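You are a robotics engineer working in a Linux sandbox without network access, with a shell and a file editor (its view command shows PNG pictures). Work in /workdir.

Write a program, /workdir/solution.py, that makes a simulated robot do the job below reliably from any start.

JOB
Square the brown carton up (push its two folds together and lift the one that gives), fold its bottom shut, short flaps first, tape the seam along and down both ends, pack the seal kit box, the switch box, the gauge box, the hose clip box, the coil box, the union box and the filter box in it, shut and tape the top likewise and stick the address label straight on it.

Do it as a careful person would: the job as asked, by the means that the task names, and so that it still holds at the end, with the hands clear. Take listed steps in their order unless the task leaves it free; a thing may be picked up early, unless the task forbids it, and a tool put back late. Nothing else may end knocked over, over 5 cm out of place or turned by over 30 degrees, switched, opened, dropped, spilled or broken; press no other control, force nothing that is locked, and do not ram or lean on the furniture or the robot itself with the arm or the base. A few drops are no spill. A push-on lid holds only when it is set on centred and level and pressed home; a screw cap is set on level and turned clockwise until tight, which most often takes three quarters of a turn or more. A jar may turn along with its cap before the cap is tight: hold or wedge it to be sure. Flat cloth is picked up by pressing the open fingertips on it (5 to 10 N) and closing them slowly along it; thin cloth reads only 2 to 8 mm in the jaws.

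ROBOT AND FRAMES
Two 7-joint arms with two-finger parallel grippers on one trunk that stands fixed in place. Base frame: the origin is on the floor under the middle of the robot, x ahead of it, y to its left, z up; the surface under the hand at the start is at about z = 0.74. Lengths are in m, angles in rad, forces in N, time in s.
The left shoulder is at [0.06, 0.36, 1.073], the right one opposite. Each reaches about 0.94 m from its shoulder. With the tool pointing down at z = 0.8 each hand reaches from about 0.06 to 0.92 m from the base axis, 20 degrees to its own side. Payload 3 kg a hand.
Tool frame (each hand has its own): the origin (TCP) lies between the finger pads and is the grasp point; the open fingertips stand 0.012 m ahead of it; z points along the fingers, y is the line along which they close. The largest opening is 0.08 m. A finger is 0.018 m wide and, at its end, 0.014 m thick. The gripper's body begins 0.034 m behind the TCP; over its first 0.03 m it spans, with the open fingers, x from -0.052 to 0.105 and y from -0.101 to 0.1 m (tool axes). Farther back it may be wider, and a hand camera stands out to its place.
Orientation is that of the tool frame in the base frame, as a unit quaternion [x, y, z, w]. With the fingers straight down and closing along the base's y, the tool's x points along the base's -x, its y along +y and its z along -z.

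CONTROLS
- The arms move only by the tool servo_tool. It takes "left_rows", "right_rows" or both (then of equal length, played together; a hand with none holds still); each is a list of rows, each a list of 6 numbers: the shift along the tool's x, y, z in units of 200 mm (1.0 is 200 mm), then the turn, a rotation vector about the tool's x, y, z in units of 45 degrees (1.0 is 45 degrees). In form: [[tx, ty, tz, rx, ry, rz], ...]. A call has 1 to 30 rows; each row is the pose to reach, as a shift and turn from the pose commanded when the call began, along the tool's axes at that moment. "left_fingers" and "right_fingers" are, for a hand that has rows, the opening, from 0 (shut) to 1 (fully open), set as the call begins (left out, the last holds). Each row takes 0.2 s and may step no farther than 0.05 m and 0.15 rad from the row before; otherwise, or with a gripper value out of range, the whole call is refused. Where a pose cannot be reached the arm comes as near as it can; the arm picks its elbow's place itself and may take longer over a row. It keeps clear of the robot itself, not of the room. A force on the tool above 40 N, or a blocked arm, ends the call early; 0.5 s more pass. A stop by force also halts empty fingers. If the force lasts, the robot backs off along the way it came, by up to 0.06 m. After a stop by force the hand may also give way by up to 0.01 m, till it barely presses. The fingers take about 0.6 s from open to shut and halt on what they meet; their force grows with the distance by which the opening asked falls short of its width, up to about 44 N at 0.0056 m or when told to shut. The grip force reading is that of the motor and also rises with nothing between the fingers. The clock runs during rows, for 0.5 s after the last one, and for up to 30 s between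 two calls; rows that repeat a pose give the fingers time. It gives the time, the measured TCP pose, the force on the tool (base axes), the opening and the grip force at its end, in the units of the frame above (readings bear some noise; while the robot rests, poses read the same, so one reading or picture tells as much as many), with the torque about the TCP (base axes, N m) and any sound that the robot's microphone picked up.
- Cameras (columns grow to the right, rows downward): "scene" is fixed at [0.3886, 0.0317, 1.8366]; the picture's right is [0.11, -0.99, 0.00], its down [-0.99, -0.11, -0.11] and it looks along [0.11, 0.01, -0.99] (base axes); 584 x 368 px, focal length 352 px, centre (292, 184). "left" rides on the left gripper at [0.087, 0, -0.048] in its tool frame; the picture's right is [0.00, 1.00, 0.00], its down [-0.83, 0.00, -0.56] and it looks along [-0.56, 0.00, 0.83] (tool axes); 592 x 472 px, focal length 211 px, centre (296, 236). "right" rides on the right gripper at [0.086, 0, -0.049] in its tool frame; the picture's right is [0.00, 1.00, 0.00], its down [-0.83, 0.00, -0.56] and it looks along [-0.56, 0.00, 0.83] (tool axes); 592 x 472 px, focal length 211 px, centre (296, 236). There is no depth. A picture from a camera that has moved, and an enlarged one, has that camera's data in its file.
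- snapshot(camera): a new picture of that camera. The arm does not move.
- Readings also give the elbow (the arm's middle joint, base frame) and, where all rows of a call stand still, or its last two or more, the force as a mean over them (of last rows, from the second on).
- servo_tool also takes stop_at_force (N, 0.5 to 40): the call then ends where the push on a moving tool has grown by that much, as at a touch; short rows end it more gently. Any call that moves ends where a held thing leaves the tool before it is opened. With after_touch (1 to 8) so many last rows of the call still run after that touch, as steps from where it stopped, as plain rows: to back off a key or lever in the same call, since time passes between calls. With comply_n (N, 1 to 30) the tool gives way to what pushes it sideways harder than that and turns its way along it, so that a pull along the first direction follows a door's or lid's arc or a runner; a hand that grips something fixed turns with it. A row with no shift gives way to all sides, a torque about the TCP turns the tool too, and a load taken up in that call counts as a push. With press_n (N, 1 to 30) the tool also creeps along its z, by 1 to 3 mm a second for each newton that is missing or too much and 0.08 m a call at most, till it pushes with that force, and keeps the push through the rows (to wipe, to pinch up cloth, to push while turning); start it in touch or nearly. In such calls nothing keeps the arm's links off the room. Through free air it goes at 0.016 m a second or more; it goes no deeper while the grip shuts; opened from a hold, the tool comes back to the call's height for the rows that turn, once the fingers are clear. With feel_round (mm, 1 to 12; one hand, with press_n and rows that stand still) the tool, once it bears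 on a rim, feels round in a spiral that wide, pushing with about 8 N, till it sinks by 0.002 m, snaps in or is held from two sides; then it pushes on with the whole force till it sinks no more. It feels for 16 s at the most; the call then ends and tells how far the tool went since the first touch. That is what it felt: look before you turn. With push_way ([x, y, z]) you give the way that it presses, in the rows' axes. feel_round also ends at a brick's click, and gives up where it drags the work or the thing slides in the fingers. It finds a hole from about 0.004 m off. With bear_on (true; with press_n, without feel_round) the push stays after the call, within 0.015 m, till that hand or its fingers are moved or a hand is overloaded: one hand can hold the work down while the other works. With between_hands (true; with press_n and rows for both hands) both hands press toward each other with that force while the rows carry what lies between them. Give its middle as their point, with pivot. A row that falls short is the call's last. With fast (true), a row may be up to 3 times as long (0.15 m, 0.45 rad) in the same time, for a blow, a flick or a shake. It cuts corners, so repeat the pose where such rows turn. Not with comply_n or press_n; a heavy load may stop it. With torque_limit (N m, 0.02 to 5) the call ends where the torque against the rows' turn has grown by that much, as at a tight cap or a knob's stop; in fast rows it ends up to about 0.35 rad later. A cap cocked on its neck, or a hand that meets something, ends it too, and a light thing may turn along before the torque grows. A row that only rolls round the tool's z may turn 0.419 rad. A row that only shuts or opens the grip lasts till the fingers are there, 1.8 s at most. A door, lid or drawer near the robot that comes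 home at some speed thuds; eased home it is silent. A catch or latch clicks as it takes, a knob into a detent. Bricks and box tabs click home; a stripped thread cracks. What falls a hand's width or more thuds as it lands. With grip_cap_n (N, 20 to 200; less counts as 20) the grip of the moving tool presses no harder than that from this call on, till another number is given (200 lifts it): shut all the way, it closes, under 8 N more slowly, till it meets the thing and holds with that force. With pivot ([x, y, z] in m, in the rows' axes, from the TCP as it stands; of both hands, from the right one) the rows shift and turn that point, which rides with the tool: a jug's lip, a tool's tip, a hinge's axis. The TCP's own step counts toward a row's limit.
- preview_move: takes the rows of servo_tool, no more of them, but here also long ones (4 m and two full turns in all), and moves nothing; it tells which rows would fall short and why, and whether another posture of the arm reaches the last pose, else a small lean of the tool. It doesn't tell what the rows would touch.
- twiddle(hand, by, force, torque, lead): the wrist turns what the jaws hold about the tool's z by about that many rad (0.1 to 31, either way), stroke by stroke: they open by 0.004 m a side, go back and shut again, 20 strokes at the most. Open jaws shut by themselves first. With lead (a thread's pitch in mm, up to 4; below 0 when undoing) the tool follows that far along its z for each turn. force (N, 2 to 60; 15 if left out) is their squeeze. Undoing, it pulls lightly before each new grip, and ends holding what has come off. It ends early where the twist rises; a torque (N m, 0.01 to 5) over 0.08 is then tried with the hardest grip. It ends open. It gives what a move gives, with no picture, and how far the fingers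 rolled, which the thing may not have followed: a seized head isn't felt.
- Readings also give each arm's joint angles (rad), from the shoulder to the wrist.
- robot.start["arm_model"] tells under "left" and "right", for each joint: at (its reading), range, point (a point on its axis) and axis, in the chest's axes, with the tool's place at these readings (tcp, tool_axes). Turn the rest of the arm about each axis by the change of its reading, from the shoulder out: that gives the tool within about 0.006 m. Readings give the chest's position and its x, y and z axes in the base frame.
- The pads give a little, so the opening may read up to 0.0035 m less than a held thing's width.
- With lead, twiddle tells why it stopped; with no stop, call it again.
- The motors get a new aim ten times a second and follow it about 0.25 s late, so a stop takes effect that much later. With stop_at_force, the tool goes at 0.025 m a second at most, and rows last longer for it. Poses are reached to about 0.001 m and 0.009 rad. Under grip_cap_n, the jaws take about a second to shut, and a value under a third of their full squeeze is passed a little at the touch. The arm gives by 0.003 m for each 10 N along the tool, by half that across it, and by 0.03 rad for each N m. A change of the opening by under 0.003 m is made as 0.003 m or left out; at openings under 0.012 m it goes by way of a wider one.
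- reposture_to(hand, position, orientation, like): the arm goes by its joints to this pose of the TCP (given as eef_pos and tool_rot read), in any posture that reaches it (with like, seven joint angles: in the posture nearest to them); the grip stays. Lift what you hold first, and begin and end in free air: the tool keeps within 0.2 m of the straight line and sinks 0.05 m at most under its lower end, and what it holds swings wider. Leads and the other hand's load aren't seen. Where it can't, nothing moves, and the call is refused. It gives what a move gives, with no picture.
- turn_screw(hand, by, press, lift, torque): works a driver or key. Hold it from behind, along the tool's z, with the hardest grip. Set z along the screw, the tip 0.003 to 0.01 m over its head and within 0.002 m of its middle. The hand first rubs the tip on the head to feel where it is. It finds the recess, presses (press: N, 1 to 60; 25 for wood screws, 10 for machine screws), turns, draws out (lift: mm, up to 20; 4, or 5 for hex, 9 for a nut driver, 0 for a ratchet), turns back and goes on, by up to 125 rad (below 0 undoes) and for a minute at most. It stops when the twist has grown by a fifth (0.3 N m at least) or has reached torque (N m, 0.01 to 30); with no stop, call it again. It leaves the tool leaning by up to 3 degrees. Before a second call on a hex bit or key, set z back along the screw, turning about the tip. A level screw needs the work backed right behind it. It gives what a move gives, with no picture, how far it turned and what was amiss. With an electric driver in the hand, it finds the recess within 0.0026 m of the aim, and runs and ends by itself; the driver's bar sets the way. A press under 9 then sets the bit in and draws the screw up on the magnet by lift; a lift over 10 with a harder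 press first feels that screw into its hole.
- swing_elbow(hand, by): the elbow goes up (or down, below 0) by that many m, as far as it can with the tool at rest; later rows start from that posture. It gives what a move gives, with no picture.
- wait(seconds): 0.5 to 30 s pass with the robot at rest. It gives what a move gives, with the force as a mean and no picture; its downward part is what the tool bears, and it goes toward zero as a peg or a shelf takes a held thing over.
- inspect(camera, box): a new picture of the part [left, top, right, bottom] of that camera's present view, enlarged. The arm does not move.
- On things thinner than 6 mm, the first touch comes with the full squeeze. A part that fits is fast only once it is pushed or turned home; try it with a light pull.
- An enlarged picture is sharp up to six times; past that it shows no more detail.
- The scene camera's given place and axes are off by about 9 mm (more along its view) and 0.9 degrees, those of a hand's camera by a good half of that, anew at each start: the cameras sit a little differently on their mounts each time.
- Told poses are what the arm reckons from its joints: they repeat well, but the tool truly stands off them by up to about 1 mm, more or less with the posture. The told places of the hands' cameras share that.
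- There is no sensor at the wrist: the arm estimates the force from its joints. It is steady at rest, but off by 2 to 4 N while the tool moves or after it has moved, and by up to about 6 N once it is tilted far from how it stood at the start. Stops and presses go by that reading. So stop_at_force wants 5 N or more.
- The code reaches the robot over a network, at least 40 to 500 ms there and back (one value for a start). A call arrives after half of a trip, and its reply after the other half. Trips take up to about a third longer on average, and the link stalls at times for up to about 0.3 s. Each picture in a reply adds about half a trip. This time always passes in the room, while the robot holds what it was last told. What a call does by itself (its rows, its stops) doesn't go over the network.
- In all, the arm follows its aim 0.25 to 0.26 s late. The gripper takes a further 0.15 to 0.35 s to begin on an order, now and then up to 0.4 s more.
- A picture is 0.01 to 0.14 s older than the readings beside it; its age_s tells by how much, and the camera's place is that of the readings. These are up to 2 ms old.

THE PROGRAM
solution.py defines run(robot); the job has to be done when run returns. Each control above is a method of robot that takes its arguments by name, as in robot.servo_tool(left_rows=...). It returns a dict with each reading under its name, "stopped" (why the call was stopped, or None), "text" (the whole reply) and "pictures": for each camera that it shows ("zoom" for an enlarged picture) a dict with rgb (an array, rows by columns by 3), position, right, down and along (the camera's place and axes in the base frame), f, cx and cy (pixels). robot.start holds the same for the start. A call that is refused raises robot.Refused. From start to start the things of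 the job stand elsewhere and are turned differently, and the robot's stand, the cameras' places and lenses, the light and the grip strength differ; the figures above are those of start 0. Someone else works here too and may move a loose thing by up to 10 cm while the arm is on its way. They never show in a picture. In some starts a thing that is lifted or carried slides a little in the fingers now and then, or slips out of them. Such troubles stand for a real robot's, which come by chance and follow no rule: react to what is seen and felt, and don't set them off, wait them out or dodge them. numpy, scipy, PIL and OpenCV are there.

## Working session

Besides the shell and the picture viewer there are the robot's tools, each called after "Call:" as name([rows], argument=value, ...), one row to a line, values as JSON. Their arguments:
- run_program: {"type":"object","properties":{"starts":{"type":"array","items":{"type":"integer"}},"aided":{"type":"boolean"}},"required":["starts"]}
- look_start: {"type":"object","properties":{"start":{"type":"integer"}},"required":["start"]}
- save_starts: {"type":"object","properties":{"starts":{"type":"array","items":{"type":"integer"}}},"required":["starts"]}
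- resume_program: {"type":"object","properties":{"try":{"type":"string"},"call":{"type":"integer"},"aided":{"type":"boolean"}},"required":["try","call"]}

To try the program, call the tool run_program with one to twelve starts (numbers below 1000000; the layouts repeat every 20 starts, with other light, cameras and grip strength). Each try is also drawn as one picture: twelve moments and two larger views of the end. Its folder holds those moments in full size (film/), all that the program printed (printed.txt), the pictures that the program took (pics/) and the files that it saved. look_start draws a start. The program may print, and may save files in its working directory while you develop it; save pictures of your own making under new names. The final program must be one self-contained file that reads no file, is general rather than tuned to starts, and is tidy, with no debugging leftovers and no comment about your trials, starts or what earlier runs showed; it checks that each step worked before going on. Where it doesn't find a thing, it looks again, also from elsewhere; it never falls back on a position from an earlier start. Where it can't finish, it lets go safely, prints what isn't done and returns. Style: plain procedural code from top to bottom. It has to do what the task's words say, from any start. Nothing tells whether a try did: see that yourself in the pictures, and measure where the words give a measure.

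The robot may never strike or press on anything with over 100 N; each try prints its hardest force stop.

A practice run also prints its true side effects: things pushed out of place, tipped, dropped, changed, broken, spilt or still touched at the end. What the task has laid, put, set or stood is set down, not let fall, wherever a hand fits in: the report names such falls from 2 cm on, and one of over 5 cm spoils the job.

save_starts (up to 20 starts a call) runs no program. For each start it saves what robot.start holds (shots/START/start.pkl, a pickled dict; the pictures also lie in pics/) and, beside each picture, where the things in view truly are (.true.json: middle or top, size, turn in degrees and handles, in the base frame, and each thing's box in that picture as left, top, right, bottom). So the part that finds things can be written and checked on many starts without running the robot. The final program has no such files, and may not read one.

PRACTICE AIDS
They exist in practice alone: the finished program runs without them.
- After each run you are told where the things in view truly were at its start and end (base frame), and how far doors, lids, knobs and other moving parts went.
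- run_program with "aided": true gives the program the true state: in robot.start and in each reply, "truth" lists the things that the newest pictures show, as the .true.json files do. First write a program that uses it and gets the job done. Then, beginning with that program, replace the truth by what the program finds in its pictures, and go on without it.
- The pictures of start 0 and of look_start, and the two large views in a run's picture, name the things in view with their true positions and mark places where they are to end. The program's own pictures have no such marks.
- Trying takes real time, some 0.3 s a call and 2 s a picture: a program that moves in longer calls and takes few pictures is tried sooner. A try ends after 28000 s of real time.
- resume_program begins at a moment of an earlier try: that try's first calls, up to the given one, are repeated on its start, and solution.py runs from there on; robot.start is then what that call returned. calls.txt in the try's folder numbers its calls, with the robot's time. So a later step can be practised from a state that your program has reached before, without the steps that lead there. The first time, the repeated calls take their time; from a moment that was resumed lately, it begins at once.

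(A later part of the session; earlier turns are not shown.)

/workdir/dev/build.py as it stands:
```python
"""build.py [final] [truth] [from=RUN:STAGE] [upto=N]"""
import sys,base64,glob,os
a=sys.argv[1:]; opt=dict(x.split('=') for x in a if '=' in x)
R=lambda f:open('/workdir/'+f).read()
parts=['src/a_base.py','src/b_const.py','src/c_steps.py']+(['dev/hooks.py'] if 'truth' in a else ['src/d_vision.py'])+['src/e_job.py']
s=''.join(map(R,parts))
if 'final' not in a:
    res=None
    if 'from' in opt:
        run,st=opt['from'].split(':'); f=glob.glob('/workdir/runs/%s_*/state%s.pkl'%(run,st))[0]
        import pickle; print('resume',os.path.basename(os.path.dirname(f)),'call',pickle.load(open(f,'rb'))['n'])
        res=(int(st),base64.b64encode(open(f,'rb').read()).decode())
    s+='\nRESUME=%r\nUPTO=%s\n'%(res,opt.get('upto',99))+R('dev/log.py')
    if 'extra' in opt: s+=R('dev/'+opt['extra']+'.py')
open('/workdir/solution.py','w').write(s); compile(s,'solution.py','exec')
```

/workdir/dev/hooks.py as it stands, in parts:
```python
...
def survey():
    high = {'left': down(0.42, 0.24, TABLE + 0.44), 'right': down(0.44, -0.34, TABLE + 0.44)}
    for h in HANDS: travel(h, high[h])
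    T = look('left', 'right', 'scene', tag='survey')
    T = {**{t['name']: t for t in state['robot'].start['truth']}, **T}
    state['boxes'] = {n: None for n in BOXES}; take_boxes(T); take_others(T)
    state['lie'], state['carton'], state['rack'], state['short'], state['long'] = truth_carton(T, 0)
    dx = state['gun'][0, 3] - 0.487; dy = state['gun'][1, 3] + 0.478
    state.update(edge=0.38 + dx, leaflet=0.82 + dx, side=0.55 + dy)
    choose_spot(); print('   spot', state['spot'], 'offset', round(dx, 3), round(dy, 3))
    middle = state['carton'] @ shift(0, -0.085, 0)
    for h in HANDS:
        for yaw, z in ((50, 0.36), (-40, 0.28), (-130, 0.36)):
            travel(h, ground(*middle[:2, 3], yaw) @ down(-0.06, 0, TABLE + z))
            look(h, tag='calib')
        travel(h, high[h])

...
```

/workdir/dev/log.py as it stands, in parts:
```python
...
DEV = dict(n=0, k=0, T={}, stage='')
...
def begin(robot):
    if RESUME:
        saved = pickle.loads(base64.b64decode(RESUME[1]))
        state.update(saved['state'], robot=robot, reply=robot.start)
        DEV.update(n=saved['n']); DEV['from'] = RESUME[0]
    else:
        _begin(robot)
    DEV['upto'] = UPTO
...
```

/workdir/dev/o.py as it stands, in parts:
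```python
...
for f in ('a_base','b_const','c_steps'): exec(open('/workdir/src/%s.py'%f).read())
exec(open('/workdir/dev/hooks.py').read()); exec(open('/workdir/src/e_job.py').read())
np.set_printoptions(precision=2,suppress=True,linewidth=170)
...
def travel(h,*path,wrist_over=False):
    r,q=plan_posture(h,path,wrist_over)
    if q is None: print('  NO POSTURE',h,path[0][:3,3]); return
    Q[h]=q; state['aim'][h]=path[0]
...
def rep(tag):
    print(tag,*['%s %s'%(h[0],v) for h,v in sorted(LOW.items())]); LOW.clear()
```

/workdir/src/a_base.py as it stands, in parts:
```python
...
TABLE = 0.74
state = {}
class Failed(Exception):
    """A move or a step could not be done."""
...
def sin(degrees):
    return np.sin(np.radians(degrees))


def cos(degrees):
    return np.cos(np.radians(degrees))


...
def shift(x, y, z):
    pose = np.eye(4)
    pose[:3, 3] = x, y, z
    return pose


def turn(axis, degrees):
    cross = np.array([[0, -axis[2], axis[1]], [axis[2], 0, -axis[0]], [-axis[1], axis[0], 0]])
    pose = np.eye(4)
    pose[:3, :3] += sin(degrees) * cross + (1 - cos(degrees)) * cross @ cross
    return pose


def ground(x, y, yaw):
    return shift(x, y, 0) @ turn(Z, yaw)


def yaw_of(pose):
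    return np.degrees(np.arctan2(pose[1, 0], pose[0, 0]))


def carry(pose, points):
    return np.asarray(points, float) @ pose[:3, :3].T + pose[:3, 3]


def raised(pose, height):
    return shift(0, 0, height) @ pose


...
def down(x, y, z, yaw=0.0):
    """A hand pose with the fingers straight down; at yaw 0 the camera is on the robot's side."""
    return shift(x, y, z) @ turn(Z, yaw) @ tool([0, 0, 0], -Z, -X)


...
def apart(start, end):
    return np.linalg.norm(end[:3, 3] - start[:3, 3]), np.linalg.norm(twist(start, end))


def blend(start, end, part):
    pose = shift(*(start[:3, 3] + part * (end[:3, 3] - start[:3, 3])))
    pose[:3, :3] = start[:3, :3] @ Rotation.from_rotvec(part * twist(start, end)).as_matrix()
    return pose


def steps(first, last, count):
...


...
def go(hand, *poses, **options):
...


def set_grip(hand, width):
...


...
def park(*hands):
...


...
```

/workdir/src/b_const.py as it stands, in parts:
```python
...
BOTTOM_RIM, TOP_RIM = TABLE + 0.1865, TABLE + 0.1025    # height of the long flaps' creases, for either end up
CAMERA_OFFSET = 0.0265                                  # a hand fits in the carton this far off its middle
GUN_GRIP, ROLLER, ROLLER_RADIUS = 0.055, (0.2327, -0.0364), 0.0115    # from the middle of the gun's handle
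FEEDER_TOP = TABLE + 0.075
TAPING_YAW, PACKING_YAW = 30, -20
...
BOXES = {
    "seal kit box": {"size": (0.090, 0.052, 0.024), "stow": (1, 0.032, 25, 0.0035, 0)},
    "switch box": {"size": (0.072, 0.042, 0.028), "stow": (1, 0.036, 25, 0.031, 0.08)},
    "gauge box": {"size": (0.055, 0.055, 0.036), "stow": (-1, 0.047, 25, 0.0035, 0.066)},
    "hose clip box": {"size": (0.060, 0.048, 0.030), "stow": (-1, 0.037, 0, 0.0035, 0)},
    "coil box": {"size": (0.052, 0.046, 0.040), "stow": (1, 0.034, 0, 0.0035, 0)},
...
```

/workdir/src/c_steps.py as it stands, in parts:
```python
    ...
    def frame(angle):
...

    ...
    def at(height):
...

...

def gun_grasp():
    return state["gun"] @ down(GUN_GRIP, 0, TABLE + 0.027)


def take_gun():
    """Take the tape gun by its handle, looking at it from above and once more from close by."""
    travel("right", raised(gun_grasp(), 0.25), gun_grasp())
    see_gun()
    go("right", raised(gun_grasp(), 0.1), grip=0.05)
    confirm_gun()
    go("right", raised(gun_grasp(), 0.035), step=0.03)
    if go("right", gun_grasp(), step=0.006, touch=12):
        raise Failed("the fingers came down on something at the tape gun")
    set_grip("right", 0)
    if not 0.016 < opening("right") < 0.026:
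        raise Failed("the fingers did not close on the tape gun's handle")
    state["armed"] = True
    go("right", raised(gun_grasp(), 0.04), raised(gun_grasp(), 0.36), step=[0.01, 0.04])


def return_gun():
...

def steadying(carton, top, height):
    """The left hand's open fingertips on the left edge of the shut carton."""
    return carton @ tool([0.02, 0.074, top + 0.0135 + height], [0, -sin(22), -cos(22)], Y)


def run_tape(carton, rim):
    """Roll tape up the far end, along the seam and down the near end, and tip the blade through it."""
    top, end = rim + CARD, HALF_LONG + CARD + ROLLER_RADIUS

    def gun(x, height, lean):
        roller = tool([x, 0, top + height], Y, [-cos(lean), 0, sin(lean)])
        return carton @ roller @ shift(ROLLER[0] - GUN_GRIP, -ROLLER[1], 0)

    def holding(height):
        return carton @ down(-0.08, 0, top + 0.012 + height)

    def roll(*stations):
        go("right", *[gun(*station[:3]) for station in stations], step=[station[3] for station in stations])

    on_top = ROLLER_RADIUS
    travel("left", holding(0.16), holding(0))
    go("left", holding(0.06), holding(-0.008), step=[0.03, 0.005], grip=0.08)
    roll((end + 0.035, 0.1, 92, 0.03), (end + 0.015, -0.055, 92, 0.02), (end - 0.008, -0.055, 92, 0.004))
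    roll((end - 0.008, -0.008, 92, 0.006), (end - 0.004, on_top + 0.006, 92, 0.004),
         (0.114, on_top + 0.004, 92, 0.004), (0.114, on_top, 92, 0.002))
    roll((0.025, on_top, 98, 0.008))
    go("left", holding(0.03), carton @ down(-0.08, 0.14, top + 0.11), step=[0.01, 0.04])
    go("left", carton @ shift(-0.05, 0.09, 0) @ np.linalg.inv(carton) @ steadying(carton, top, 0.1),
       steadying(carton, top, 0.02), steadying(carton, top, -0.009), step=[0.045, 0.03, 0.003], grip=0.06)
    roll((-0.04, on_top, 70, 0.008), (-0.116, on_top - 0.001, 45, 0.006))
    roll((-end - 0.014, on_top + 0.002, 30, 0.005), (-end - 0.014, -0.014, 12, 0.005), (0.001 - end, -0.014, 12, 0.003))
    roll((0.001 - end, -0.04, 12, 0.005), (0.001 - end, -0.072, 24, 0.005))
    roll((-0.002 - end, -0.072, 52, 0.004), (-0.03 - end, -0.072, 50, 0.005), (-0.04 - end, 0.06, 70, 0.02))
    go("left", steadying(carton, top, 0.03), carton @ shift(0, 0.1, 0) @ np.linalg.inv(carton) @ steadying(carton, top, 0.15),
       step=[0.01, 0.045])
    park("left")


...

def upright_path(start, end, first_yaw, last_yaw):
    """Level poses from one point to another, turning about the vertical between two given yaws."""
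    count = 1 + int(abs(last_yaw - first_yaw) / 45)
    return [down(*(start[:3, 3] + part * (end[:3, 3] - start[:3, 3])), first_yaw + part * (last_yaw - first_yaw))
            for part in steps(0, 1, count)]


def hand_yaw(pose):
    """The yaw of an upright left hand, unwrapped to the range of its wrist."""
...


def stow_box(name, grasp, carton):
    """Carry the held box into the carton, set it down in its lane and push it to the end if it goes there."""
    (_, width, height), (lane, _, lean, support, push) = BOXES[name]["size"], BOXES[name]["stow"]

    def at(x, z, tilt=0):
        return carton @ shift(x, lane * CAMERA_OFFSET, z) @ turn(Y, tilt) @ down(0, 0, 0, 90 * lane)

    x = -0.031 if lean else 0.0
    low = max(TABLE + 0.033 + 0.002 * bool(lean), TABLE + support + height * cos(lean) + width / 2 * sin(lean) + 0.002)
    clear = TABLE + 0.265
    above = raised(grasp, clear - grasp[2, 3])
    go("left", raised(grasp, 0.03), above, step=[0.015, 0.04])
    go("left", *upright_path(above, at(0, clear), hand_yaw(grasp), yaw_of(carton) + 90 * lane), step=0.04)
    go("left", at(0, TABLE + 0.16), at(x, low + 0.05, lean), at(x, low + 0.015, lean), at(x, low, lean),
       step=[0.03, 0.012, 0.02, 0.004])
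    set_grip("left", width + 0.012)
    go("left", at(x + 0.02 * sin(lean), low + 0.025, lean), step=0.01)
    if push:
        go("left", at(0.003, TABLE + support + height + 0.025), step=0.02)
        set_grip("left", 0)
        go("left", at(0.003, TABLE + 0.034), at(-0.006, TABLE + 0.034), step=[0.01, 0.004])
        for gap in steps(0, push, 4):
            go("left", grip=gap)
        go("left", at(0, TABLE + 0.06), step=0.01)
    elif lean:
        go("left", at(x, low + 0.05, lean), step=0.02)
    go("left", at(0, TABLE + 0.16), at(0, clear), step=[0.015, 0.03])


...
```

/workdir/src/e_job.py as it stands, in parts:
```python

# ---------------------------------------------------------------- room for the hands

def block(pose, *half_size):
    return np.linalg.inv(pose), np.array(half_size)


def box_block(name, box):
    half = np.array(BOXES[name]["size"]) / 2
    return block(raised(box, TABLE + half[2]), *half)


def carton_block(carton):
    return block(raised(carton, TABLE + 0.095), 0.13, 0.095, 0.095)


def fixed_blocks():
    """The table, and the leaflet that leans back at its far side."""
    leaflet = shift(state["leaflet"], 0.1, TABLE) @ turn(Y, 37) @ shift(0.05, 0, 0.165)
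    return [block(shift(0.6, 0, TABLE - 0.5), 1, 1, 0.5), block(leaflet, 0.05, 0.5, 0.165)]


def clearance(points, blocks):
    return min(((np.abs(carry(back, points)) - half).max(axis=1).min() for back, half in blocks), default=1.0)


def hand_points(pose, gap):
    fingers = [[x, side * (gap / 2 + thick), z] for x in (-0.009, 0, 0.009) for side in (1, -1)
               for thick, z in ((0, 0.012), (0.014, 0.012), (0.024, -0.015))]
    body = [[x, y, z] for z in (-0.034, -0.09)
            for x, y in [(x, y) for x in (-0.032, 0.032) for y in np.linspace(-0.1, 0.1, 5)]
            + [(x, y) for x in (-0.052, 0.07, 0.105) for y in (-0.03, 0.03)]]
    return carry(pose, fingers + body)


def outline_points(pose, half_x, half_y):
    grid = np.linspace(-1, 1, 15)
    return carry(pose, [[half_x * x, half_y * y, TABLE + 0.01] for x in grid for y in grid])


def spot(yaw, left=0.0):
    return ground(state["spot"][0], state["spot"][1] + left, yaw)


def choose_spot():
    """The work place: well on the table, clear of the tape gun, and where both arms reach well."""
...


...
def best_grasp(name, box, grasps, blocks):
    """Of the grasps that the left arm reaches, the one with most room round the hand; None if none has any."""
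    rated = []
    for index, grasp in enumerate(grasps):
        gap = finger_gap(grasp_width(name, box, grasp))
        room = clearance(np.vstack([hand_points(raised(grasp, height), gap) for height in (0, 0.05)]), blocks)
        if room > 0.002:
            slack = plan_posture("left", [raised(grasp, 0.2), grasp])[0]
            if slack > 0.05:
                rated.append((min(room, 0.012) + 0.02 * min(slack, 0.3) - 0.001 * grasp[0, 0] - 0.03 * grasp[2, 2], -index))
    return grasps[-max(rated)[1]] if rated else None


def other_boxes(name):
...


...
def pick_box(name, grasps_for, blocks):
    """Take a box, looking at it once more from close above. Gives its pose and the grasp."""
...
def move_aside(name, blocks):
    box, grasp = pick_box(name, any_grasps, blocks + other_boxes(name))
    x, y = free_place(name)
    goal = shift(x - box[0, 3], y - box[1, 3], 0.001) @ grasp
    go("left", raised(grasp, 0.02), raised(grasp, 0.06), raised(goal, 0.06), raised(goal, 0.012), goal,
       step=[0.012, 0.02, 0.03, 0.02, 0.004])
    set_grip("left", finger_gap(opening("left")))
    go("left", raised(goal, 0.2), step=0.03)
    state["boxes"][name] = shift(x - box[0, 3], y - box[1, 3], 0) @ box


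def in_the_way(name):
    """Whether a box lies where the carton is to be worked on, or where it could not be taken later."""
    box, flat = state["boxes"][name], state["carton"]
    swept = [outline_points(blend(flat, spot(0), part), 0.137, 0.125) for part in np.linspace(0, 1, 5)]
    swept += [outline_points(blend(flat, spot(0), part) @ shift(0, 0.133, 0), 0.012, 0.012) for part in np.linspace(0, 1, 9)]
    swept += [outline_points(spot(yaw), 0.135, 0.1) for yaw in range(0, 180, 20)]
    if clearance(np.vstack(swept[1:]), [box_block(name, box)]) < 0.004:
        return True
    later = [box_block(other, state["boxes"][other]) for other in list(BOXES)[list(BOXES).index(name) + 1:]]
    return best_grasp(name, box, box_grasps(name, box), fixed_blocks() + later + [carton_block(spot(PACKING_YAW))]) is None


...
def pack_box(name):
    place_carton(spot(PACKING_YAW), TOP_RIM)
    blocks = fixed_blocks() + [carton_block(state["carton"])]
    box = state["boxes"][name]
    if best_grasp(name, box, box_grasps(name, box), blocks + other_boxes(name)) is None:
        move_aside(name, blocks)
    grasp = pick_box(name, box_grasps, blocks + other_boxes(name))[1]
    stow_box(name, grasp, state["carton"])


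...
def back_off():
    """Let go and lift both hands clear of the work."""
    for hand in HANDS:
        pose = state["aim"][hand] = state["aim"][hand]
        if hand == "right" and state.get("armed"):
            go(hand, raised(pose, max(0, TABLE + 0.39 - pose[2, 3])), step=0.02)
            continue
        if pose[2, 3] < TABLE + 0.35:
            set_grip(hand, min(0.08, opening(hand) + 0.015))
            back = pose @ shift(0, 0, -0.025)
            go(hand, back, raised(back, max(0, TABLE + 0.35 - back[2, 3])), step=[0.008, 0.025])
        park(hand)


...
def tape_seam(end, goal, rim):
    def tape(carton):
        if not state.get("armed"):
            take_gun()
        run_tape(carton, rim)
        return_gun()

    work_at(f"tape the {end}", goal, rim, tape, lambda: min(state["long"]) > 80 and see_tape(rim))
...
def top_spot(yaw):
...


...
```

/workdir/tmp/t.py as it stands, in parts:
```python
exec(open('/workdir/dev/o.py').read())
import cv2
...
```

View /workdir/runs/065_start6/film.png

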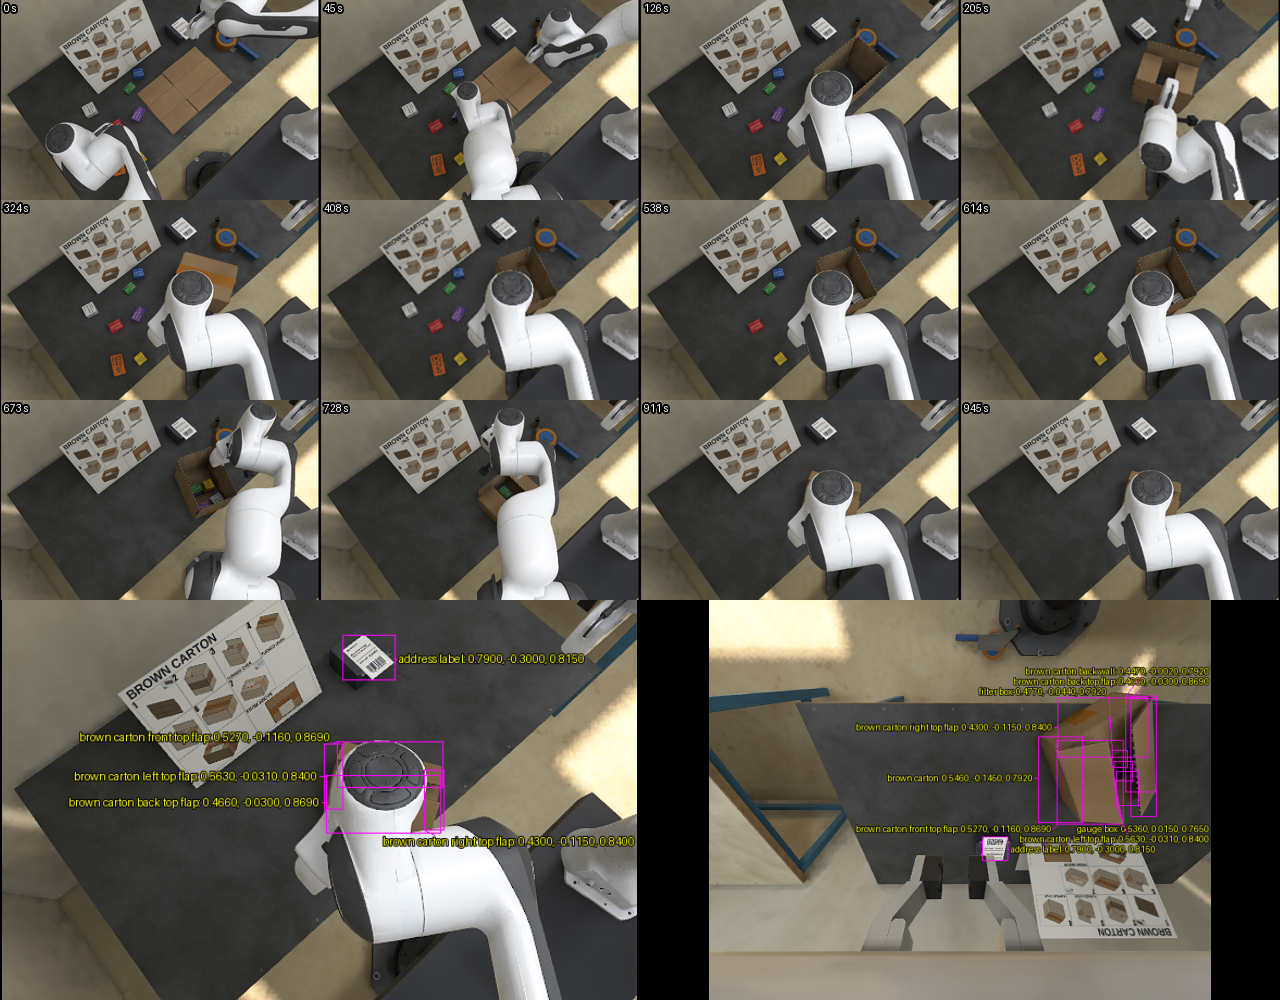

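```bash
cd /workdir; python3 - <<'EOF'
s=open('src/e_job.py').read()
a=s.index('# ---------------------------------------------------------------- room for the hands'); b=s.index('def spot(yaw')
room=s[a:b]; s=s[:a]+'# ---------------------------------------------------------------- the work place\n\n'+s[b:]
s=s.replace('''        if not state.get("armed"):
            take_gun()
        run_tape(carton, rim)
        return_gun()
''','''        run_tape(carton, rim)
''')
s=s.replace("carton_block(spot(PACKING_YAW))","carton_block(spot(PACKING_YAW), 0.19)").replace('carton_block(state["carton"])','carton_block(state["carton"], 0.19)')
s=s.replace('''    grasp = pick_box(name, box_grasps, blocks + other_boxes(name))[1]
    stow_box(name, grasp, state["carton"])''','''    box, grasp = pick_box(name, box_grasps, blocks + other_boxes(name))
    stow_box(name, box, grasp, state["carton"], blocks + other_boxes(name))''')
s=s.replace("    box, grasp = pick_box(name, any_grasps, blocks + other_boxes(name))","    box, grasp = pick_box(name, any_grasps, blocks + other_boxes(name))")
s=s.replace("np.vstack([hand_points(raised(grasp, height), gap) for height in (0, 0.05)])","np.vstack([carry(raised(grasp, height), hand_points(gap)) for height in (0, 0.05)])")
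open('src/e_job.py','w').write(s)
room='''

# ---------------------------------------------------------------- room for the hands

def block(pose, *half_size):
    return np.linalg.inv(pose), np.array(half_size)


def box_block(name, box):
    half = np.array(BOXES[name]["size"]) / 2
    return block(raised(box, TABLE + half[2]), *half)


def carton_block(carton, height):
    return block(raised(carton, TABLE + height / 2), 0.13, 0.095, height / 2)


def fixed_blocks():
    """The table, the label feeder, and the leaflet that leans back at the table's far side."""
    leaflet = shift(state["leaflet"], 0.1, TABLE) @ turn(Y, 37) @ shift(0.05, 0, 0.165)
    return [block(shift(0.6, 0, TABLE - 0.5), 1, 1, 0.5), block(leaflet, 0.05, 0.5, 0.165),
            block(state["feeder"] @ shift(0.014, 0, TABLE), 0.073, 0.062, FEEDER_TOP - TABLE + 0.002)]


def clearance(points, blocks):
    return min((np.abs(carry(back, points)) - half).max(axis=1).min() for back, half in blocks)


def grid_points(half_x, half_y, heights, count=5):
    spread = np.linspace(-1, 1, count)
    return np.array([[half_x * x, half_y * y, z] for x in spread for y in spread for z in heights])


def hand_points(gap):
    """Points on the fingers, the gripper's body and the camera, in the hand's frame."""
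    fingers = [[x, side * (gap / 2 + thick), z] for x in (-0.009, 0, 0.009) for side in (1, -1)
               for thick, z in ((0, 0.012), (0.014, 0.012), (0.024, -0.015))]
    return np.vstack([fingers, grid_points(0.032, 0.1, (-0.034, -0.09)),
                      grid_points(0.0785, 0.03, (-0.034, -0.09)) + CAMERA_OFFSET * X])


def skim(path, points, blocks, margin=0.02):
    """Raise the poses of a path just enough that the hand and its load pass over what is in the way."""
    heights = [next((height for height in np.arange(0, 0.35, 0.01)
                     if clearance(carry(raised(pose, height), points), blocks) > margin), 0.35) for pose in path]
    return [raised(pose, max(height - 0.03 * max(0, abs(index - other) - 1) for other, height in enumerate(heights)))
            for index, pose in enumerate(path)]
'''
open('src/b_const.py','a').write(room)
s=open('src/e_job.py').read()
s=s.replace('''    swept = [outline_points(blend(flat, spot(0), part), 0.137, 0.125) for part in np.linspace(0, 1, 5)]
    swept += [outline_points(blend(flat, spot(0), part) @ shift(0, 0.133, 0), 0.012, 0.012) for part in np.linspace(0, 1, 9)]
    swept += [outline_points(spot(yaw), 0.135, 0.1) for yaw in range(0, 180, 20)]
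    if clearance(np.vstack(swept[1:]), [box_block(name, box)]) < 0.004:''','''    low = [TABLE + 0.01]
    sleeve, finger = grid_points(0.137, 0.125, low, 15), grid_points(0.012, 0.012, low) + 0.133 * Y
    swept = [carry(blend(flat, spot(0), part), np.vstack([sleeve, finger])) for part in steps(0, 1, 10)]
    swept += [carry(spot(yaw), grid_points(0.135, 0.1, low, 15)) for yaw in range(0, 180, 20)]
    if clearance(np.vstack([carry(flat, finger)] + swept), [box_block(name, box)]) < 0.004:''')
s=s.replace('''        pose = state["aim"][hand] = state["aim"][hand]
        if hand == "right" and state.get("armed"):
            go(hand, raised(pose, max(0, TABLE + 0.39 - pose[2, 3])), step=0.02)
            continue
''','''        pose = state["aim"][hand]
''')
open('src/e_job.py','w').write(s)

s=open('src/c_steps.py').read()
a=s.index('def gun_grasp'); b=s.index('def steadying')
s=s[:a]+'''def gun_grasp(gun):
    return gun @ down(GUN_GRIP, 0, TABLE + 0.027)


def gun_points():
    """Points on the hand and the tape gun in it, in the hand's frame."""
    rounds = [(ROLLER, 0.014), (ROLL, ROLL_RADIUS), ((-0.055, 0), 0.014), ((0.195, 0), 0.03)]
    gun = [[GUN_GRIP - u - radius * cos(angle), v + radius * sin(angle), z]
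           for (u, v), radius in rounds for angle in range(0, 360, 30) for z in (-0.031, 0.027)]
    return np.vstack([gun, hand_points(0.022)])


def swing_gun(start, corner, end, carton, top):
    """A low path for the hand: the gun's roller goes by way of a corner point while the gun turns."""
    roller = shift(GUN_GRIP - ROLLER[0], ROLLER[1], 0)
    first, last = (start @ roller)[:3, 3], (end @ roller)[:3, 3]
    path = []
    for part in steps(0, 1, 20):
        pose = blend(start, end, min(1, 1.4 * part) if start[2, 2] < -0.9 else max(0, 1.25 * part - 0.25))
        pose[:3, 3] = (1 - part) ** 2 * first + 2 * part * (1 - part) * np.r_[corner[:2], TABLE] + part ** 2 * last
        path.append(pose @ np.linalg.inv(roller))
    blocks = fixed_blocks() + [carton_block(carton, top - TABLE)]
    return skim(path, gun_points(), blocks)


def take_gun():
    """Take the tape gun by its handle, looking at it from above and once more from close by."""
    travel("right", raised(gun_grasp(state["gun"]), 0.25), gun_grasp(state["gun"]))
    see_gun()
    go("right", raised(gun_grasp(state["gun"]), 0.1), grip=0.05)
    confirm_gun()
    grasp = gun_grasp(state["gun"])
    go("right", raised(grasp, 0.035), step=0.03)
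    if go("right", grasp, step=0.006, touch=12):
        raise Failed("the fingers came down on something at the tape gun")
    set_grip("right", 0)
    if not 0.016 < opening("right") < 0.026:
        raise Failed("the fingers did not close on the tape gun's handle")
    go("right", raised(grasp, 0.025), step=0.01)


def lay_gun_down():
    grasp = gun_grasp(state["gun home"])
    go("right", raised(grasp, 0.015), step=0.02)
    go("right", raised(grasp, -0.003), step=0.004, touch=8)
    set_grip("right", 0.05)
    state["gun"] = state["gun home"]
    go("right", raised(grasp, 0.25))


'''+s[b:]
s=s.replace('''    roll((end + 0.035, 0.1, 92, 0.03), (end + 0.015, -0.055, 92, 0.02), (end - 0.008, -0.055, 92, 0.004))
''','''    take_gun()
    far = gun(end + 0.035, -0.055, 92)
    go("right", *swing_gun(state["aim"]["right"], carry(carton, [0.22, -0.2, 0]), far, carton, top), step=0.035)
    roll((end + 0.035, -0.055, 92, 0.02), (end + 0.012, -0.055, 92, 0.012), (end - 0.008, -0.055, 92, 0.004))
''')
s=s.replace('''    roll((-0.002 - end, -0.072, 52, 0.004), (-0.03 - end, -0.072, 50, 0.005), (-0.04 - end, 0.06, 70, 0.02))
''','''    roll((-0.002 - end, -0.072, 52, 0.004), (-0.03 - end, -0.072, 50, 0.005))
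    home = raised(gun_grasp(state["gun home"]), 0.025)
    go("right", *swing_gun(state["aim"]["right"], carry(carton, [-0.19, -0.3, 0]), home, carton, top), step=0.035)
    lay_gun_down()
''')
s=s.replace('''       step=[0.01, 0.045])
    park("left")
''','''       step=[0.01, 0.045])
    park()
''')
s=s.replace('''def upright_path(start, end, first_yaw, last_yaw):
    """Level poses from one point to another, turning about the vertical between two given yaws."""
    count = 1 + int(abs(last_yaw - first_yaw) / 45)
    return [down(*(start[:3, 3] + part * (end[:3, 3] - start[:3, 3])), first_yaw + part * (last_yaw - first_yaw))
            for part in steps(0, 1, count)]
''','''def upright_path(start, end, first_yaw, last_yaw):
    """Level poses from one point to another, turning about the vertical between two given yaws."""
    count = 1 + int(max(abs(last_yaw - first_yaw) / 8, apart(start, end)[0] / 0.025))
    return [down(*(start[:3, 3] + part * (end[:3, 3] - start[:3, 3])), first_yaw + part * (last_yaw - first_yaw))
            for part in steps(0, 1, count)]
''')
s=s.replace("def stow_box(name, grasp, carton):","def stow_box(name, box, grasp, carton, blocks):")
s=s.replace('''    (_, width, height), (lane,''','''    (length, width, height), (lane,''')
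s=s.replace('''    above = raised(grasp, clear - grasp[2, 3])
    go("left", raised(grasp, 0.03), above, step=[0.015, 0.04])
    go("left", *upright_path(above, at(0, clear), hand_yaw(grasp), yaw_of(carton) + 90 * lane), step=0.04)
''','''    load = carry(np.linalg.inv(grasp) @ box, grid_points(length / 2, width / 2, [TABLE], 3))
    path = upright_path(grasp, at(0, grasp[2, 3]), hand_yaw(grasp), yaw_of(carton) + 90 * lane)
    path = skim([grasp] + path, np.vstack([load, hand_points(width)]), blocks)
    go("left", raised(grasp, 0.02), *path, step=[0.012] + [0.04] * len(path))
''')
open('src/c_steps.py','w').write(s)
s=open('src/b_const.py').read()
s=s.replace('''GUN_GRIP, ROLLER, ROLLER_RADIUS = 0.055, (0.2327, -0.0364), 0.0115    # from the middle of the gun's handle
''','''GUN_GRIP, ROLLER, ROLL = 0.055, (0.2327, -0.0364), (0.1284, 0.0219)    # from the middle of the gun's handle
ROLLER_RADIUS, ROLL_RADIUS = 0.0115, 0.055
''')
open('src/b_const.py','w').write(s)
s=open('dev/hooks.py').read()
s=s.replace("    state.update(edge=","    state['gun home'] = state['gun']; state['feeder'] = state['label']\n    state.update(edge=")
open('dev/hooks.py','w').write(s)
s=open('dev/log.py').read()
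s=s.replace("        DEV.update(n=saved['n'])","        state.setdefault('gun home', state['gun']); state.setdefault('feeder', state['label'])\n        DEV.update(n=saved['n'])")
open('dev/log.py','w').write(s)
EOF
cat > tmp/f2.py <<'EOF'
exec(open('/workdir/dev/o.py').read())
def see_gun(): pass
confirm_gun=see_gun
def opening(h): return 0.021
_sw=swing_gun
def swing_gun(*a):
    p=_sw(*a); r=shift(GUN_GRIP - ROLLER[0], ROLLER[1], 0)
    if V:
      for q in p[::2]+p[-1:]: print('    tcp',q[:3,3],'roller',(q@r)[:3,3],'low %.3f'%carry(q,gun_points())[:,2].min(),'z',q[:3,2])
    return p
for dx,dy,V in ((0,0,1),(-0.1,-0.05,0),(0.05,0.05,0),(0,-0.15,0)):
  state.update(edge=0.38+dx,leaflet=0.82+dx,gun=ground(0.487+dx,-0.478+dy,5),feeder=ground(0.79+dx,-0.3+dy,0)); state['gun home']=state['gun']; choose_spot(); print(state['spot'])
  park(); LOW.clear(); run_tape(spot(30),BOTTOM_RIM); rep('bottom')
  run_tape(top_spot(30),TOP_RIM); rep('top')
EOF
python3 tmp/f2.py
```

```text
(0.5, -0.14799999999999996)
    tcp [ 0.55 -0.43  0.86] roller [ 0.73 -0.47  0.84] low 0.809 z [-0.1   0.05 -0.99]
    tcp [ 0.57 -0.36  0.93] roller [ 0.74 -0.41  0.87] low 0.840 z [-0.29  0.18 -0.94]
    tcp [ 0.6  -0.3   0.96] roller [ 0.74 -0.36  0.87] low 0.837 z [-0.44  0.32 -0.84]
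    tcp [ 0.63 -0.25  1.  ] roller [ 0.74 -0.31  0.87] low 0.840 z [-0.55  0.46 -0.7 ]
    tcp [ 0.67 -0.2   1.03] roller [ 0.74 -0.27  0.87] low 0.847 z [-0.61  0.6  -0.52]
    tcp [ 0.7  -0.17  1.04] roller [ 0.73 -0.22  0.87] low 0.849 z [-0.61  0.72 -0.33]
    tcp [ 0.73 -0.15  1.03] roller [ 0.72 -0.18  0.85] low 0.836 z [-0.56  0.82 -0.13]
    tcp [ 0.74 -0.12  1.  ] roller [ 0.71 -0.15  0.82] low 0.805 z [-0.5   0.87 -0.  ]
    tcp [ 0.72 -0.09  1.02] roller [ 0.69 -0.11  0.84] low 0.825 z [-0.5   0.87 -0.  ]
    tcp [ 0.7  -0.06  1.04] roller [ 0.66 -0.08  0.86] low 0.848 z [-0.5   0.87 -0.  ]
    tcp [ 0.68 -0.04  1.05] roller [ 0.65 -0.06  0.88] low 0.861 z [-0.5   0.87 -0.  ]
    tcp [ 0.3 -0.3  1.1] roller [ 0.37 -0.26  0.94] low 0.923 z [-0.5   0.87  0.  ]
    tcp [ 0.32 -0.35  1.11] roller [ 0.4  -0.31  0.95] low 0.933 z [-0.5   0.87  0.  ]
    tcp [ 0.34 -0.38  1.12] roller [ 0.43 -0.35  0.96] low 0.943 z [-0.52  0.85 -0.1 ]
    tcp [ 0.36 -0.4   1.06] roller [ 0.46 -0.39  0.92] low 0.895 z [-0.52  0.8  -0.29]
    tcp [ 0.37 -0.42  0.98] roller [ 0.49 -0.42  0.85] low 0.822 z [-0.51  0.72 -0.47]
    tcp [ 0.39 -0.43  0.91] roller [ 0.53 -0.44  0.8 ] low 0.772 z [-0.46  0.62 -0.63]
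    tcp [ 0.42 -0.44  0.89] roller [ 0.57 -0.47  0.8 ] low 0.767 z [-0.39  0.5  -0.77]
    tcp [ 0.44 -0.45  0.86] roller [ 0.61 -0.48  0.8 ] low 0.766 z [-0.3   0.37 -0.88]
    tcp [ 0.48 -0.46  0.84] roller [ 0.65 -0.49  0.8 ] low 0.770 z [-0.19  0.22 -0.96]
    tcp [ 0.52 -0.47  0.81] roller [ 0.7  -0.49  0.8 ] low 0.769 z [-0.07  0.07 -1.  ]
    tcp [ 0.54 -0.47  0.8 ] roller [ 0.72 -0.49  0.8 ] low 0.775 z [-0.  0. -1.]
bottom l (0.35, (0.48, -0.07, 0.93), array([ 1.02,  0.25, -0.19,  2.26,  0.46,  0.29, -0.62])) r (0.0, (0.75, -0.14, 1.01), array([-0.06,  1.39,  0.24,  0.43,  1.17,  2.04,  1.3 ]))
    tcp [ 0.55 -0.43  0.89] roller [ 0.73 -0.46  0.87] low 0.839 z [-0.1   0.05 -0.99]
    tcp [ 0.57 -0.34  0.94] roller [ 0.74 -0.39  0.88] low 0.849 z [-0.29  0.18 -0.94]
    tcp [ 0.6  -0.27  0.97] roller [ 0.74 -0.33  0.87] low 0.842 z [-0.44  0.32 -0.84]
    tcp [ 0.63 -0.2   1.  ] roller [ 0.74 -0.27  0.87] low 0.840 z [-0.55  0.46 -0.7 ]
    tcp [ 0.67 -0.15  1.02] roller [ 0.74 -0.21  0.87] low 0.840 z [-0.61  0.6  -0.52]
    tcp [ 0.7  -0.11  0.98] roller [ 0.73 -0.16  0.81] low 0.784 z [-0.61  0.72 -0.33]
    tcp [ 0.73 -0.08  0.97] roller [ 0.72 -0.11  0.79] low 0.771 z [-0.56  0.82 -0.13]
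    tcp [ 0.74 -0.05  0.96] roller [ 0.71 -0.07  0.78] low 0.768 z [-0.5   0.87 -0.  ]
    tcp [ 0.72 -0.01  0.95] roller [ 0.69 -0.03  0.78] low 0.764 z [-0.5   0.87 -0.  ]
    tcp [0.7  0.02 0.96] roller [ 0.66 -0.    0.79] low 0.772 z [-0.5   0.87 -0.  ]
    tcp [0.68 0.04 0.97] roller [0.65 0.01 0.79] low 0.777 z [-0.5   0.87 -0.  ]
    tcp [ 0.3  -0.22  1.  ] roller [ 0.37 -0.18  0.84] low 0.827 z [-0.5   0.87  0.  ]
    tcp [ 0.32 -0.27  1.01] roller [ 0.4  -0.23  0.85] low 0.832 z [-0.5   0.87  0.  ]
    tcp [ 0.34 -0.31  1.  ] roller [ 0.43 -0.28  0.84] low 0.826 z [-0.52  0.85 -0.1 ]
    tcp [ 0.36 -0.33  0.96] roller [ 0.46 -0.32  0.81] low 0.790 z [-0.52  0.8  -0.29]
    tcp [ 0.37 -0.36  0.92] roller [ 0.49 -0.36  0.79] low 0.766 z [-0.51  0.72 -0.47]
    tcp [ 0.39 -0.38  0.91] roller [ 0.53 -0.39  0.79] low 0.765 z [-0.46  0.62 -0.63]
    tcp [ 0.42 -0.4   0.89] roller [ 0.57 -0.42  0.8 ] low 0.767 z [-0.39  0.5  -0.77]
    tcp [ 0.44 -0.42  0.87] roller [ 0.61 -0.45  0.8 ] low 0.771 z [-0.3   0.37 -0.88]
    tcp [ 0.48 -0.44  0.84] roller [ 0.65 -0.47  0.8 ] low 0.768 z [-0.19  0.22 -0.96]
    tcp [ 0.52 -0.46  0.81] roller [ 0.7  -0.49  0.8 ] low 0.769 z [-0.07  0.07 -1.  ]
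    tcp [ 0.54 -0.47  0.8 ] roller [ 0.72 -0.49  0.8 ] low 0.775 z [-0.  0. -1.]
top l (0.18, (0.48, 0.0, 0.88), array([ 1.3 , -0.04, -0.54,  2.65,  0.5 ,  0.18, -0.76])) r (-0.01, (0.75, -0.07, 0.96), array([-0.02,  1.33,  0.35,  0.67,  1.04,  1.86,  1.17]))
(0.48, -0.18)
bottom l (0.36, (0.46, -0.11, 0.93), array([ 1.04,  0.27, -0.16,  2.23,  0.37,  0.28, -0.49])) r (0.23, (0.21, -0.34, 0.99), array([-0.37, -0.07, -0.24,  2.81,  0.47,  1.93, -1.17]))
top l (0.17, (0.46, 0.0, 0.88), array([ 1.38, -0.09, -0.6 ,  2.71,  0.36,  0.14, -0.62])) r (0.14, (0.23, -0.21, 0.98), array([-0.06, -0.11, -0.12,  2.89,  0.9 ,  1.78, -0.76]))
(0.54, -0.1)
bottom l (0.37, (0.52, -0.03, 0.93), array([ 0.94,  0.25, -0.22,  2.25,  0.55,  0.32, -0.81])) r (-0.05, (0.77, -0.1, 1.03), array([-0.13,  1.25,  0.56,  0.64,  0.74,  1.9 ,  1.21]))
top l (0.25, (0.52, 0.0, 0.88), array([ 1.06,  0.04, -0.34,  2.54,  0.61,  0.24, -0.9 ])) r (-0.06, (0.79, -0.06, 0.97), array([-0.03,  1.52,  0.63,  0.33,  0.73,  1.9 ,  1.32]))
(0.5, -0.18)
bottom l (0.38, (0.48, -0.11, 0.93), array([ 1.  ,  0.3 , -0.14,  2.18,  0.38,  0.3 , -0.52])) r (-1.36, (0.34, -0.42, 1.09), array([2.42, 1.73, 0.39, 0.1 , 1.84, 1.12, 2.08]))
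top l (0.18, (0.48, 0.0, 0.88), array([ 1.3 , -0.04, -0.54,  2.65,  0.5 ,  0.18, -0.76])) r (-1.28, (0.36, -0.35, 0.94), array([2.39, 1.73, 0.24, 0.1 , 1.67, 1.32, 2.08]))
```

```bash
cd /workdir; python3 - <<'EOF'
s=open('src/c_steps.py').read()
a=s.index('def swing_gun'); b=s.index('def take_gun')
s=s[:a]+'''def swing_gun(end, carton, top):
    """Carry the gun to a pose, as low over the table and the things on it as is safe."""
    start = state["aim"]["right"]
    path = [blend(start, end, part) for part in steps(0, 1, 18)]
    go("right", *skim(path, gun_points(), fixed_blocks() + [carton_block(carton, top - TABLE)]), end, step=0.035)


'''+s[b:]
s=s.replace('''    far = gun(end + 0.035, -0.055, 92)
    go("right", *swing_gun(state["aim"]["right"], carry(carton, [0.22, -0.2, 0]), far, carton, top), step=0.035)
    roll((end + 0.035, -0.055, 92, 0.02), (end + 0.012, -0.055, 92, 0.012), (end - 0.008, -0.055, 92, 0.004))
''','''    swing_gun(gun(end + 0.02, 0.04, 92), carton, top)
    roll((end + 0.015, -0.055, 92, 0.02), (end - 0.008, -0.055, 92, 0.004))
''')
s=s.replace('''    home = raised(gun_grasp(state["gun home"]), 0.025)
    go("right", *swing_gun(state["aim"]["right"], carry(carton, [-0.19, -0.3, 0]), home, carton, top), step=0.035)
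''','''    go("right", gun(-0.025 - end, -0.06, 85) @ shift(0, 0, -0.13), step=0.03)
    swing_gun(raised(gun_grasp(state["gun home"]), 0.025), carton, top)
''')
open('src/c_steps.py','w').write(s)
s=open('tmp/f2.py').read()
s=s.replace("_sw=swing_gun\ndef swing_gun(*a):","_sw=skim\ndef skim(*a):").replace("p[::2]+p[-1:]","p[::3]+p[-1:]")
open('tmp/f2.py','w').write(s)
EOF
python3 tmp/f2.py
```

```text
(0.5, -0.14799999999999996)
    tcp [ 0.55 -0.45  0.81] roller [ 0.73 -0.48  0.8 ] low 0.768 z [-0.08  0.04 -1.  ]
    tcp [ 0.57 -0.38  0.92] roller [ 0.73 -0.43  0.86] low 0.828 z [-0.3   0.19 -0.93]
    tcp [ 0.59 -0.31  0.98] roller [ 0.72 -0.37  0.87] low 0.843 z [-0.47  0.36 -0.8 ]
    tcp [ 0.61 -0.24  1.01] roller [ 0.71 -0.3   0.87] low 0.839 z [-0.58  0.53 -0.62]
    tcp [ 0.64 -0.17  1.13] roller [ 0.68 -0.22  0.96] low 0.938 z [-0.62  0.68 -0.4 ]
    tcp [ 0.66 -0.1   1.17] roller [ 0.65 -0.13  0.99] low 0.972 z [-0.57  0.81 -0.16]
    tcp [ 0.67 -0.05  1.17] roller [ 0.63 -0.07  0.99] low 0.976 z [-0.5   0.87 -0.  ]
    tcp [ 0.45 -0.34  1.04] roller [ 0.45 -0.36  0.86] low 0.840 z [-0.54  0.84 -0.08]
    tcp [ 0.47 -0.36  0.99] roller [ 0.51 -0.4   0.82] low 0.800 z [-0.6   0.74 -0.32]
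    tcp [ 0.48 -0.39  0.95] roller [ 0.57 -0.44  0.8 ] low 0.774 z [-0.58  0.6  -0.55]
    tcp [ 0.5  -0.41  0.92] roller [ 0.62 -0.47  0.8 ] low 0.770 z [-0.5   0.43 -0.75]
    tcp [ 0.51 -0.43  0.87] roller [ 0.67 -0.48  0.8 ] low 0.767 z [-0.35  0.26 -0.9 ]
    tcp [ 0.53 -0.46  0.83] roller [ 0.71 -0.49  0.8 ] low 0.771 z [-0.15  0.1  -0.98]
    tcp [ 0.54 -0.47  0.79] roller [ 0.72 -0.49  0.79] low 0.765 z [ 0. -0. -1.]
bottom l (0.35, (0.48, -0.07, 0.93), array([ 1.02,  0.25, -0.19,  2.26,  0.46,  0.29, -0.62])) r (0.23, (0.23, -0.31, 0.99), array([-0.29, -0.07, -0.2 ,  2.81,  0.59,  1.9 , -1.13]))
    tcp [ 0.55 -0.45  0.85] roller [ 0.73 -0.47  0.83] low 0.803 z [-0.08  0.04 -1.  ]
    tcp [ 0.57 -0.36  0.93] roller [ 0.73 -0.41  0.87] low 0.839 z [-0.3   0.19 -0.93]
    tcp [ 0.59 -0.28  0.98] roller [ 0.72 -0.34  0.87] low 0.841 z [-0.47  0.36 -0.8 ]
    tcp [ 0.61 -0.19  0.99] roller [ 0.71 -0.26  0.85] low 0.823 z [-0.58  0.53 -0.62]
    tcp [ 0.64 -0.11  1.04] roller [ 0.68 -0.17  0.87] low 0.847 z [-0.62  0.68 -0.4 ]
    tcp [ 0.66 -0.03  1.08] roller [ 0.65 -0.06  0.9 ] low 0.887 z [-0.57  0.81 -0.16]
    tcp [0.67 0.03 1.08] roller [0.63 0.01 0.91] low 0.892 z [-0.5   0.87 -0.  ]
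    tcp [ 0.45 -0.26  0.98] roller [ 0.45 -0.28  0.8 ] low 0.780 z [-0.54  0.84 -0.08]
    tcp [ 0.47 -0.3   0.97] roller [ 0.51 -0.34  0.8 ] low 0.774 z [-0.6   0.74 -0.32]
    tcp [ 0.48 -0.34  0.94] roller [ 0.57 -0.39  0.79] low 0.762 z [-0.58  0.6  -0.55]
    tcp [ 0.5  -0.37  0.91] roller [ 0.62 -0.43  0.79] low 0.763 z [-0.5   0.43 -0.75]
    tcp [ 0.51 -0.41  0.88] roller [ 0.67 -0.46  0.8 ] low 0.774 z [-0.35  0.26 -0.9 ]
    tcp [ 0.53 -0.45  0.83] roller [ 0.71 -0.48  0.8 ] low 0.772 z [-0.15  0.1  -0.98]
    tcp [ 0.54 -0.47  0.8 ] roller [ 0.72 -0.49  0.8 ] low 0.775 z [ 0. -0. -1.]
top l (0.18, (0.48, 0.0, 0.88), array([ 1.3 , -0.04, -0.54,  2.65,  0.5 ,  0.18, -0.76])) r (0.2, (0.25, -0.21, 0.98), array([-0.06, -0.06, -0.1 ,  2.83,  0.92,  1.79, -0.76]))
(0.48, -0.18)
bottom l (0.36, (0.46, -0.11, 0.93), array([ 1.04,  0.27, -0.16,  2.23,  0.37,  0.28, -0.49])) r (0.23, (0.21, -0.34, 0.99), array([-0.38, -0.07, -0.24,  2.81,  0.47,  1.93, -1.17]))
top l (0.17, (0.46, 0.0, 0.88), array([ 1.38, -0.09, -0.6 ,  2.71,  0.36,  0.14, -0.62])) r (0.14, (0.23, -0.21, 0.98), array([-0.06, -0.11, -0.11,  2.89,  0.9 ,  1.79, -0.76]))
(0.54, -0.1)
bottom l (0.37, (0.52, -0.03, 0.93), array([ 0.94,  0.25, -0.22,  2.25,  0.55,  0.32, -0.81])) r (0.23, (0.69, -0.07, 1.17), array([0.04, 0.89, 0.17, 0.82, 1.11, 2.01, 1.2 ]))
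top l (0.25, (0.52, 0.0, 0.88), array([ 1.06,  0.04, -0.34,  2.54,  0.61,  0.24, -0.9 ])) r (0.26, (0.71, 0.03, 0.97), array([0.18, 1.2 , 0.13, 0.85, 1.33, 1.78, 1.12]))
(0.5, -0.18)
bottom l (0.38, (0.48, -0.11, 0.93), array([ 1.  ,  0.3 , -0.14,  2.18,  0.38,  0.3 , -0.52])) r (0.28, (0.23, -0.34, 0.99), array([-0.37, -0.03, -0.21,  2.75,  0.51,  1.94, -1.16]))
top l (0.18, (0.48, 0.0, 0.88), array([ 1.3 , -0.04, -0.54,  2.65,  0.5 ,  0.18, -0.76])) r (0.2, (0.25, -0.21, 0.98), array([-0.06, -0.06, -0.1 ,  2.83,  0.92,  1.79, -0.76]))
```

```bash
cd /workdir; sed -i 's/FEEDER_TOP - TABLE + 0.002)/FEEDER_TOP - TABLE + 0.012)/' src/b_const.py; python3 dev/build.py truth from=065:9
```

```text
resume 065_start6 call 380
```

Call:
resume_program(try="065_start6", call=380, aided=true)

```text
start 6: the program ran to its end; ended at 970 s after 73 calls; force stops 0; side effects: pk label on the floor; picture: runs/066_start6/film.png
truly, at the start (base frame, m): brown carton middle [0.56, -0.015, 0.742], turned -90.0 degrees; seal kit box middle [0.486, 0.382, 0.752], turned 154.0 degrees; brown carton inside top [0.515, -0.015, 0.828], turned -90.0 degrees; switch box middle [0.606, 0.164, 0.754], turned -69.0 degrees; gauge box middle [0.777, 0.327, 0.758], turned 170.0 degrees; hose clip box middle [0.631, 0.281, 0.755], turned 81.0 degrees; coil box middle [0.767, 0.029, 0.76], turned 60.0 degrees; union box middle [0.738, 0.112, 0.753], turned 97.0 degrees; filter box middle [0.439, 0.289, 0.759], turned 90.0 degrees; address label middle [0.79, -0.3, 0.815], turned -90.0 degrees; brown carton back top flap middle [0.654, -0.185, 0.752], turned to 0.0 degrees (shut 90.0, open 0.0); brown carton back wall middle [0.56, -0.185, 0.752], turned to 178.0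 degrees (shut 90.0, open 0.0); brown carton back bottom flap middle [0.466, -0.185, 0.752], turned to 0.0 degrees (shut 90.0, open 0.0); label feeder middle [0.816, -0.3, 0.777], turned -90.0 degrees; blue tape gun middle [0.579, -0.453, 0.769], turned 5.0 degrees; brown carton front top flap middle [0.654, -0.015, 0.742], turned to 0.0 degrees (shut 90.0, open 0.0)
truly, at the end (base frame, m): brown carton middle [0.545, -0.145, 0.792], turned -150.0 degrees; address label middle [0.399, -0.423, 0.001], turned 77.0 degrees; brown carton back top flap middle [0.476, -0.034, 0.843], turned to 90.1 degrees (shut 90.0, open 0.0); brown carton back wall middle [0.455, 0.004, 0.792], turned to 91.5 degrees (shut 90.0, open 0.0); brown carton left top flap middle [0.569, -0.032, 0.839], turned to 89.8 degrees (shut 90.0, open 0.0); brown carton right top flap middle [0.431, -0.109, 0.839], turned to 89.8 degrees (shut 90.0, open 0.0); brown carton front top flap middle [0.523, -0.107, 0.843], turned to 90.1 degrees (shut 90.0, open 0.0); blue tape gun middle [0.579, -0.451, 0.769], turned 5.0 degrees; brown carton right wall middle [0.394, -0.131, 0.792], turned to 88.5 degrees (shut 90.0, open 0.0)
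truly, parts that move: brown carton back top flap turns from 90 (shut) to 0 (open) degrees: 0 at the start, 0 to 90.3 on the way, 90.1 at the end; brown carton back wall turns from 90 (shut) to 0 (open) degrees: 178 at the start, 45.1 to 178 on the way, 91.5 at the end; brown carton back bottom flap turns from 90 (shut) to 0 (open) degrees: 0 at the start, 0 to 90.3 on the way, 90 at the end; brown carton front top flap turns from 90 (shut) to 0 (open) degrees: 0 at the start, -0.2 to 90.3 on the way, 90.1 at the end; brown carton front bottom flap turns from 90 (shut) to 0 (open) degrees: 0 at the start, 0 to 90.3 on the way, 90 at the end; brown carton left wall turns from 90 (shut) to 0 (open) degrees: 2 at the start, 2 to 134.9 on the way, 88.5 at the end; brown carton left bottom flap turns from 90 (shut) to 0 (open) degrees: 0 at the start, 0 to 148.9 on the way, 89.7 at the end; brown carton left top flap turns from 90 (shut) to 0 (open) degrees: 0 at the start, 0 to 107.3 on the way, 89.8 at the end
== stage 9 taping the top: call 380 t=802
      call 406 t=880 servo_tool: stopped in row 5 (right hand): the force on the tool changed by as much as was asked; the commanded pose now lies on the row's line, as far along as t  L [0.4767, -0.0002, 0.8599] [-0.8, 0.1, 3.5] R [0.5418, -0.4721, 0.768] [-0.1, 1.6, 1.7]
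   seen upright [ 0.506 -0.07 ] yaw 38.9 rack 88.5 short [89.9, 89.9] long [90.1, 90.1] t=890
== stage 10 sticking the label on: call 414 t=890
   seen upright [ 0.5   -0.071] yaw 29.7 rack 88.5 short [89.8, 89.8] long [90.1, 90.1] t=920
      REFUSED reposture_to left [0.481 0.004 1.   ]
While trying to stick the label on: the robot refused a move (it found no way there; nothing moved).
   seen upright [ 0.5  -0.07] yaw 31.1 rack 88.5 short [89.8, 89.8] long [90.1, 90.1] t=947
   label {'name': 'address label', 'centre': [0.403, -0.411, 1.104], 'size': [0.076, 0.114, 0.0], 'yaw': -180.0, 'tilt': 90, 'foot_top_z': [1.043, 1.165]} [-0.259 -0.241  0.   ]
The carton is packed, taped and labelled.
== end: call 452 t=970
```

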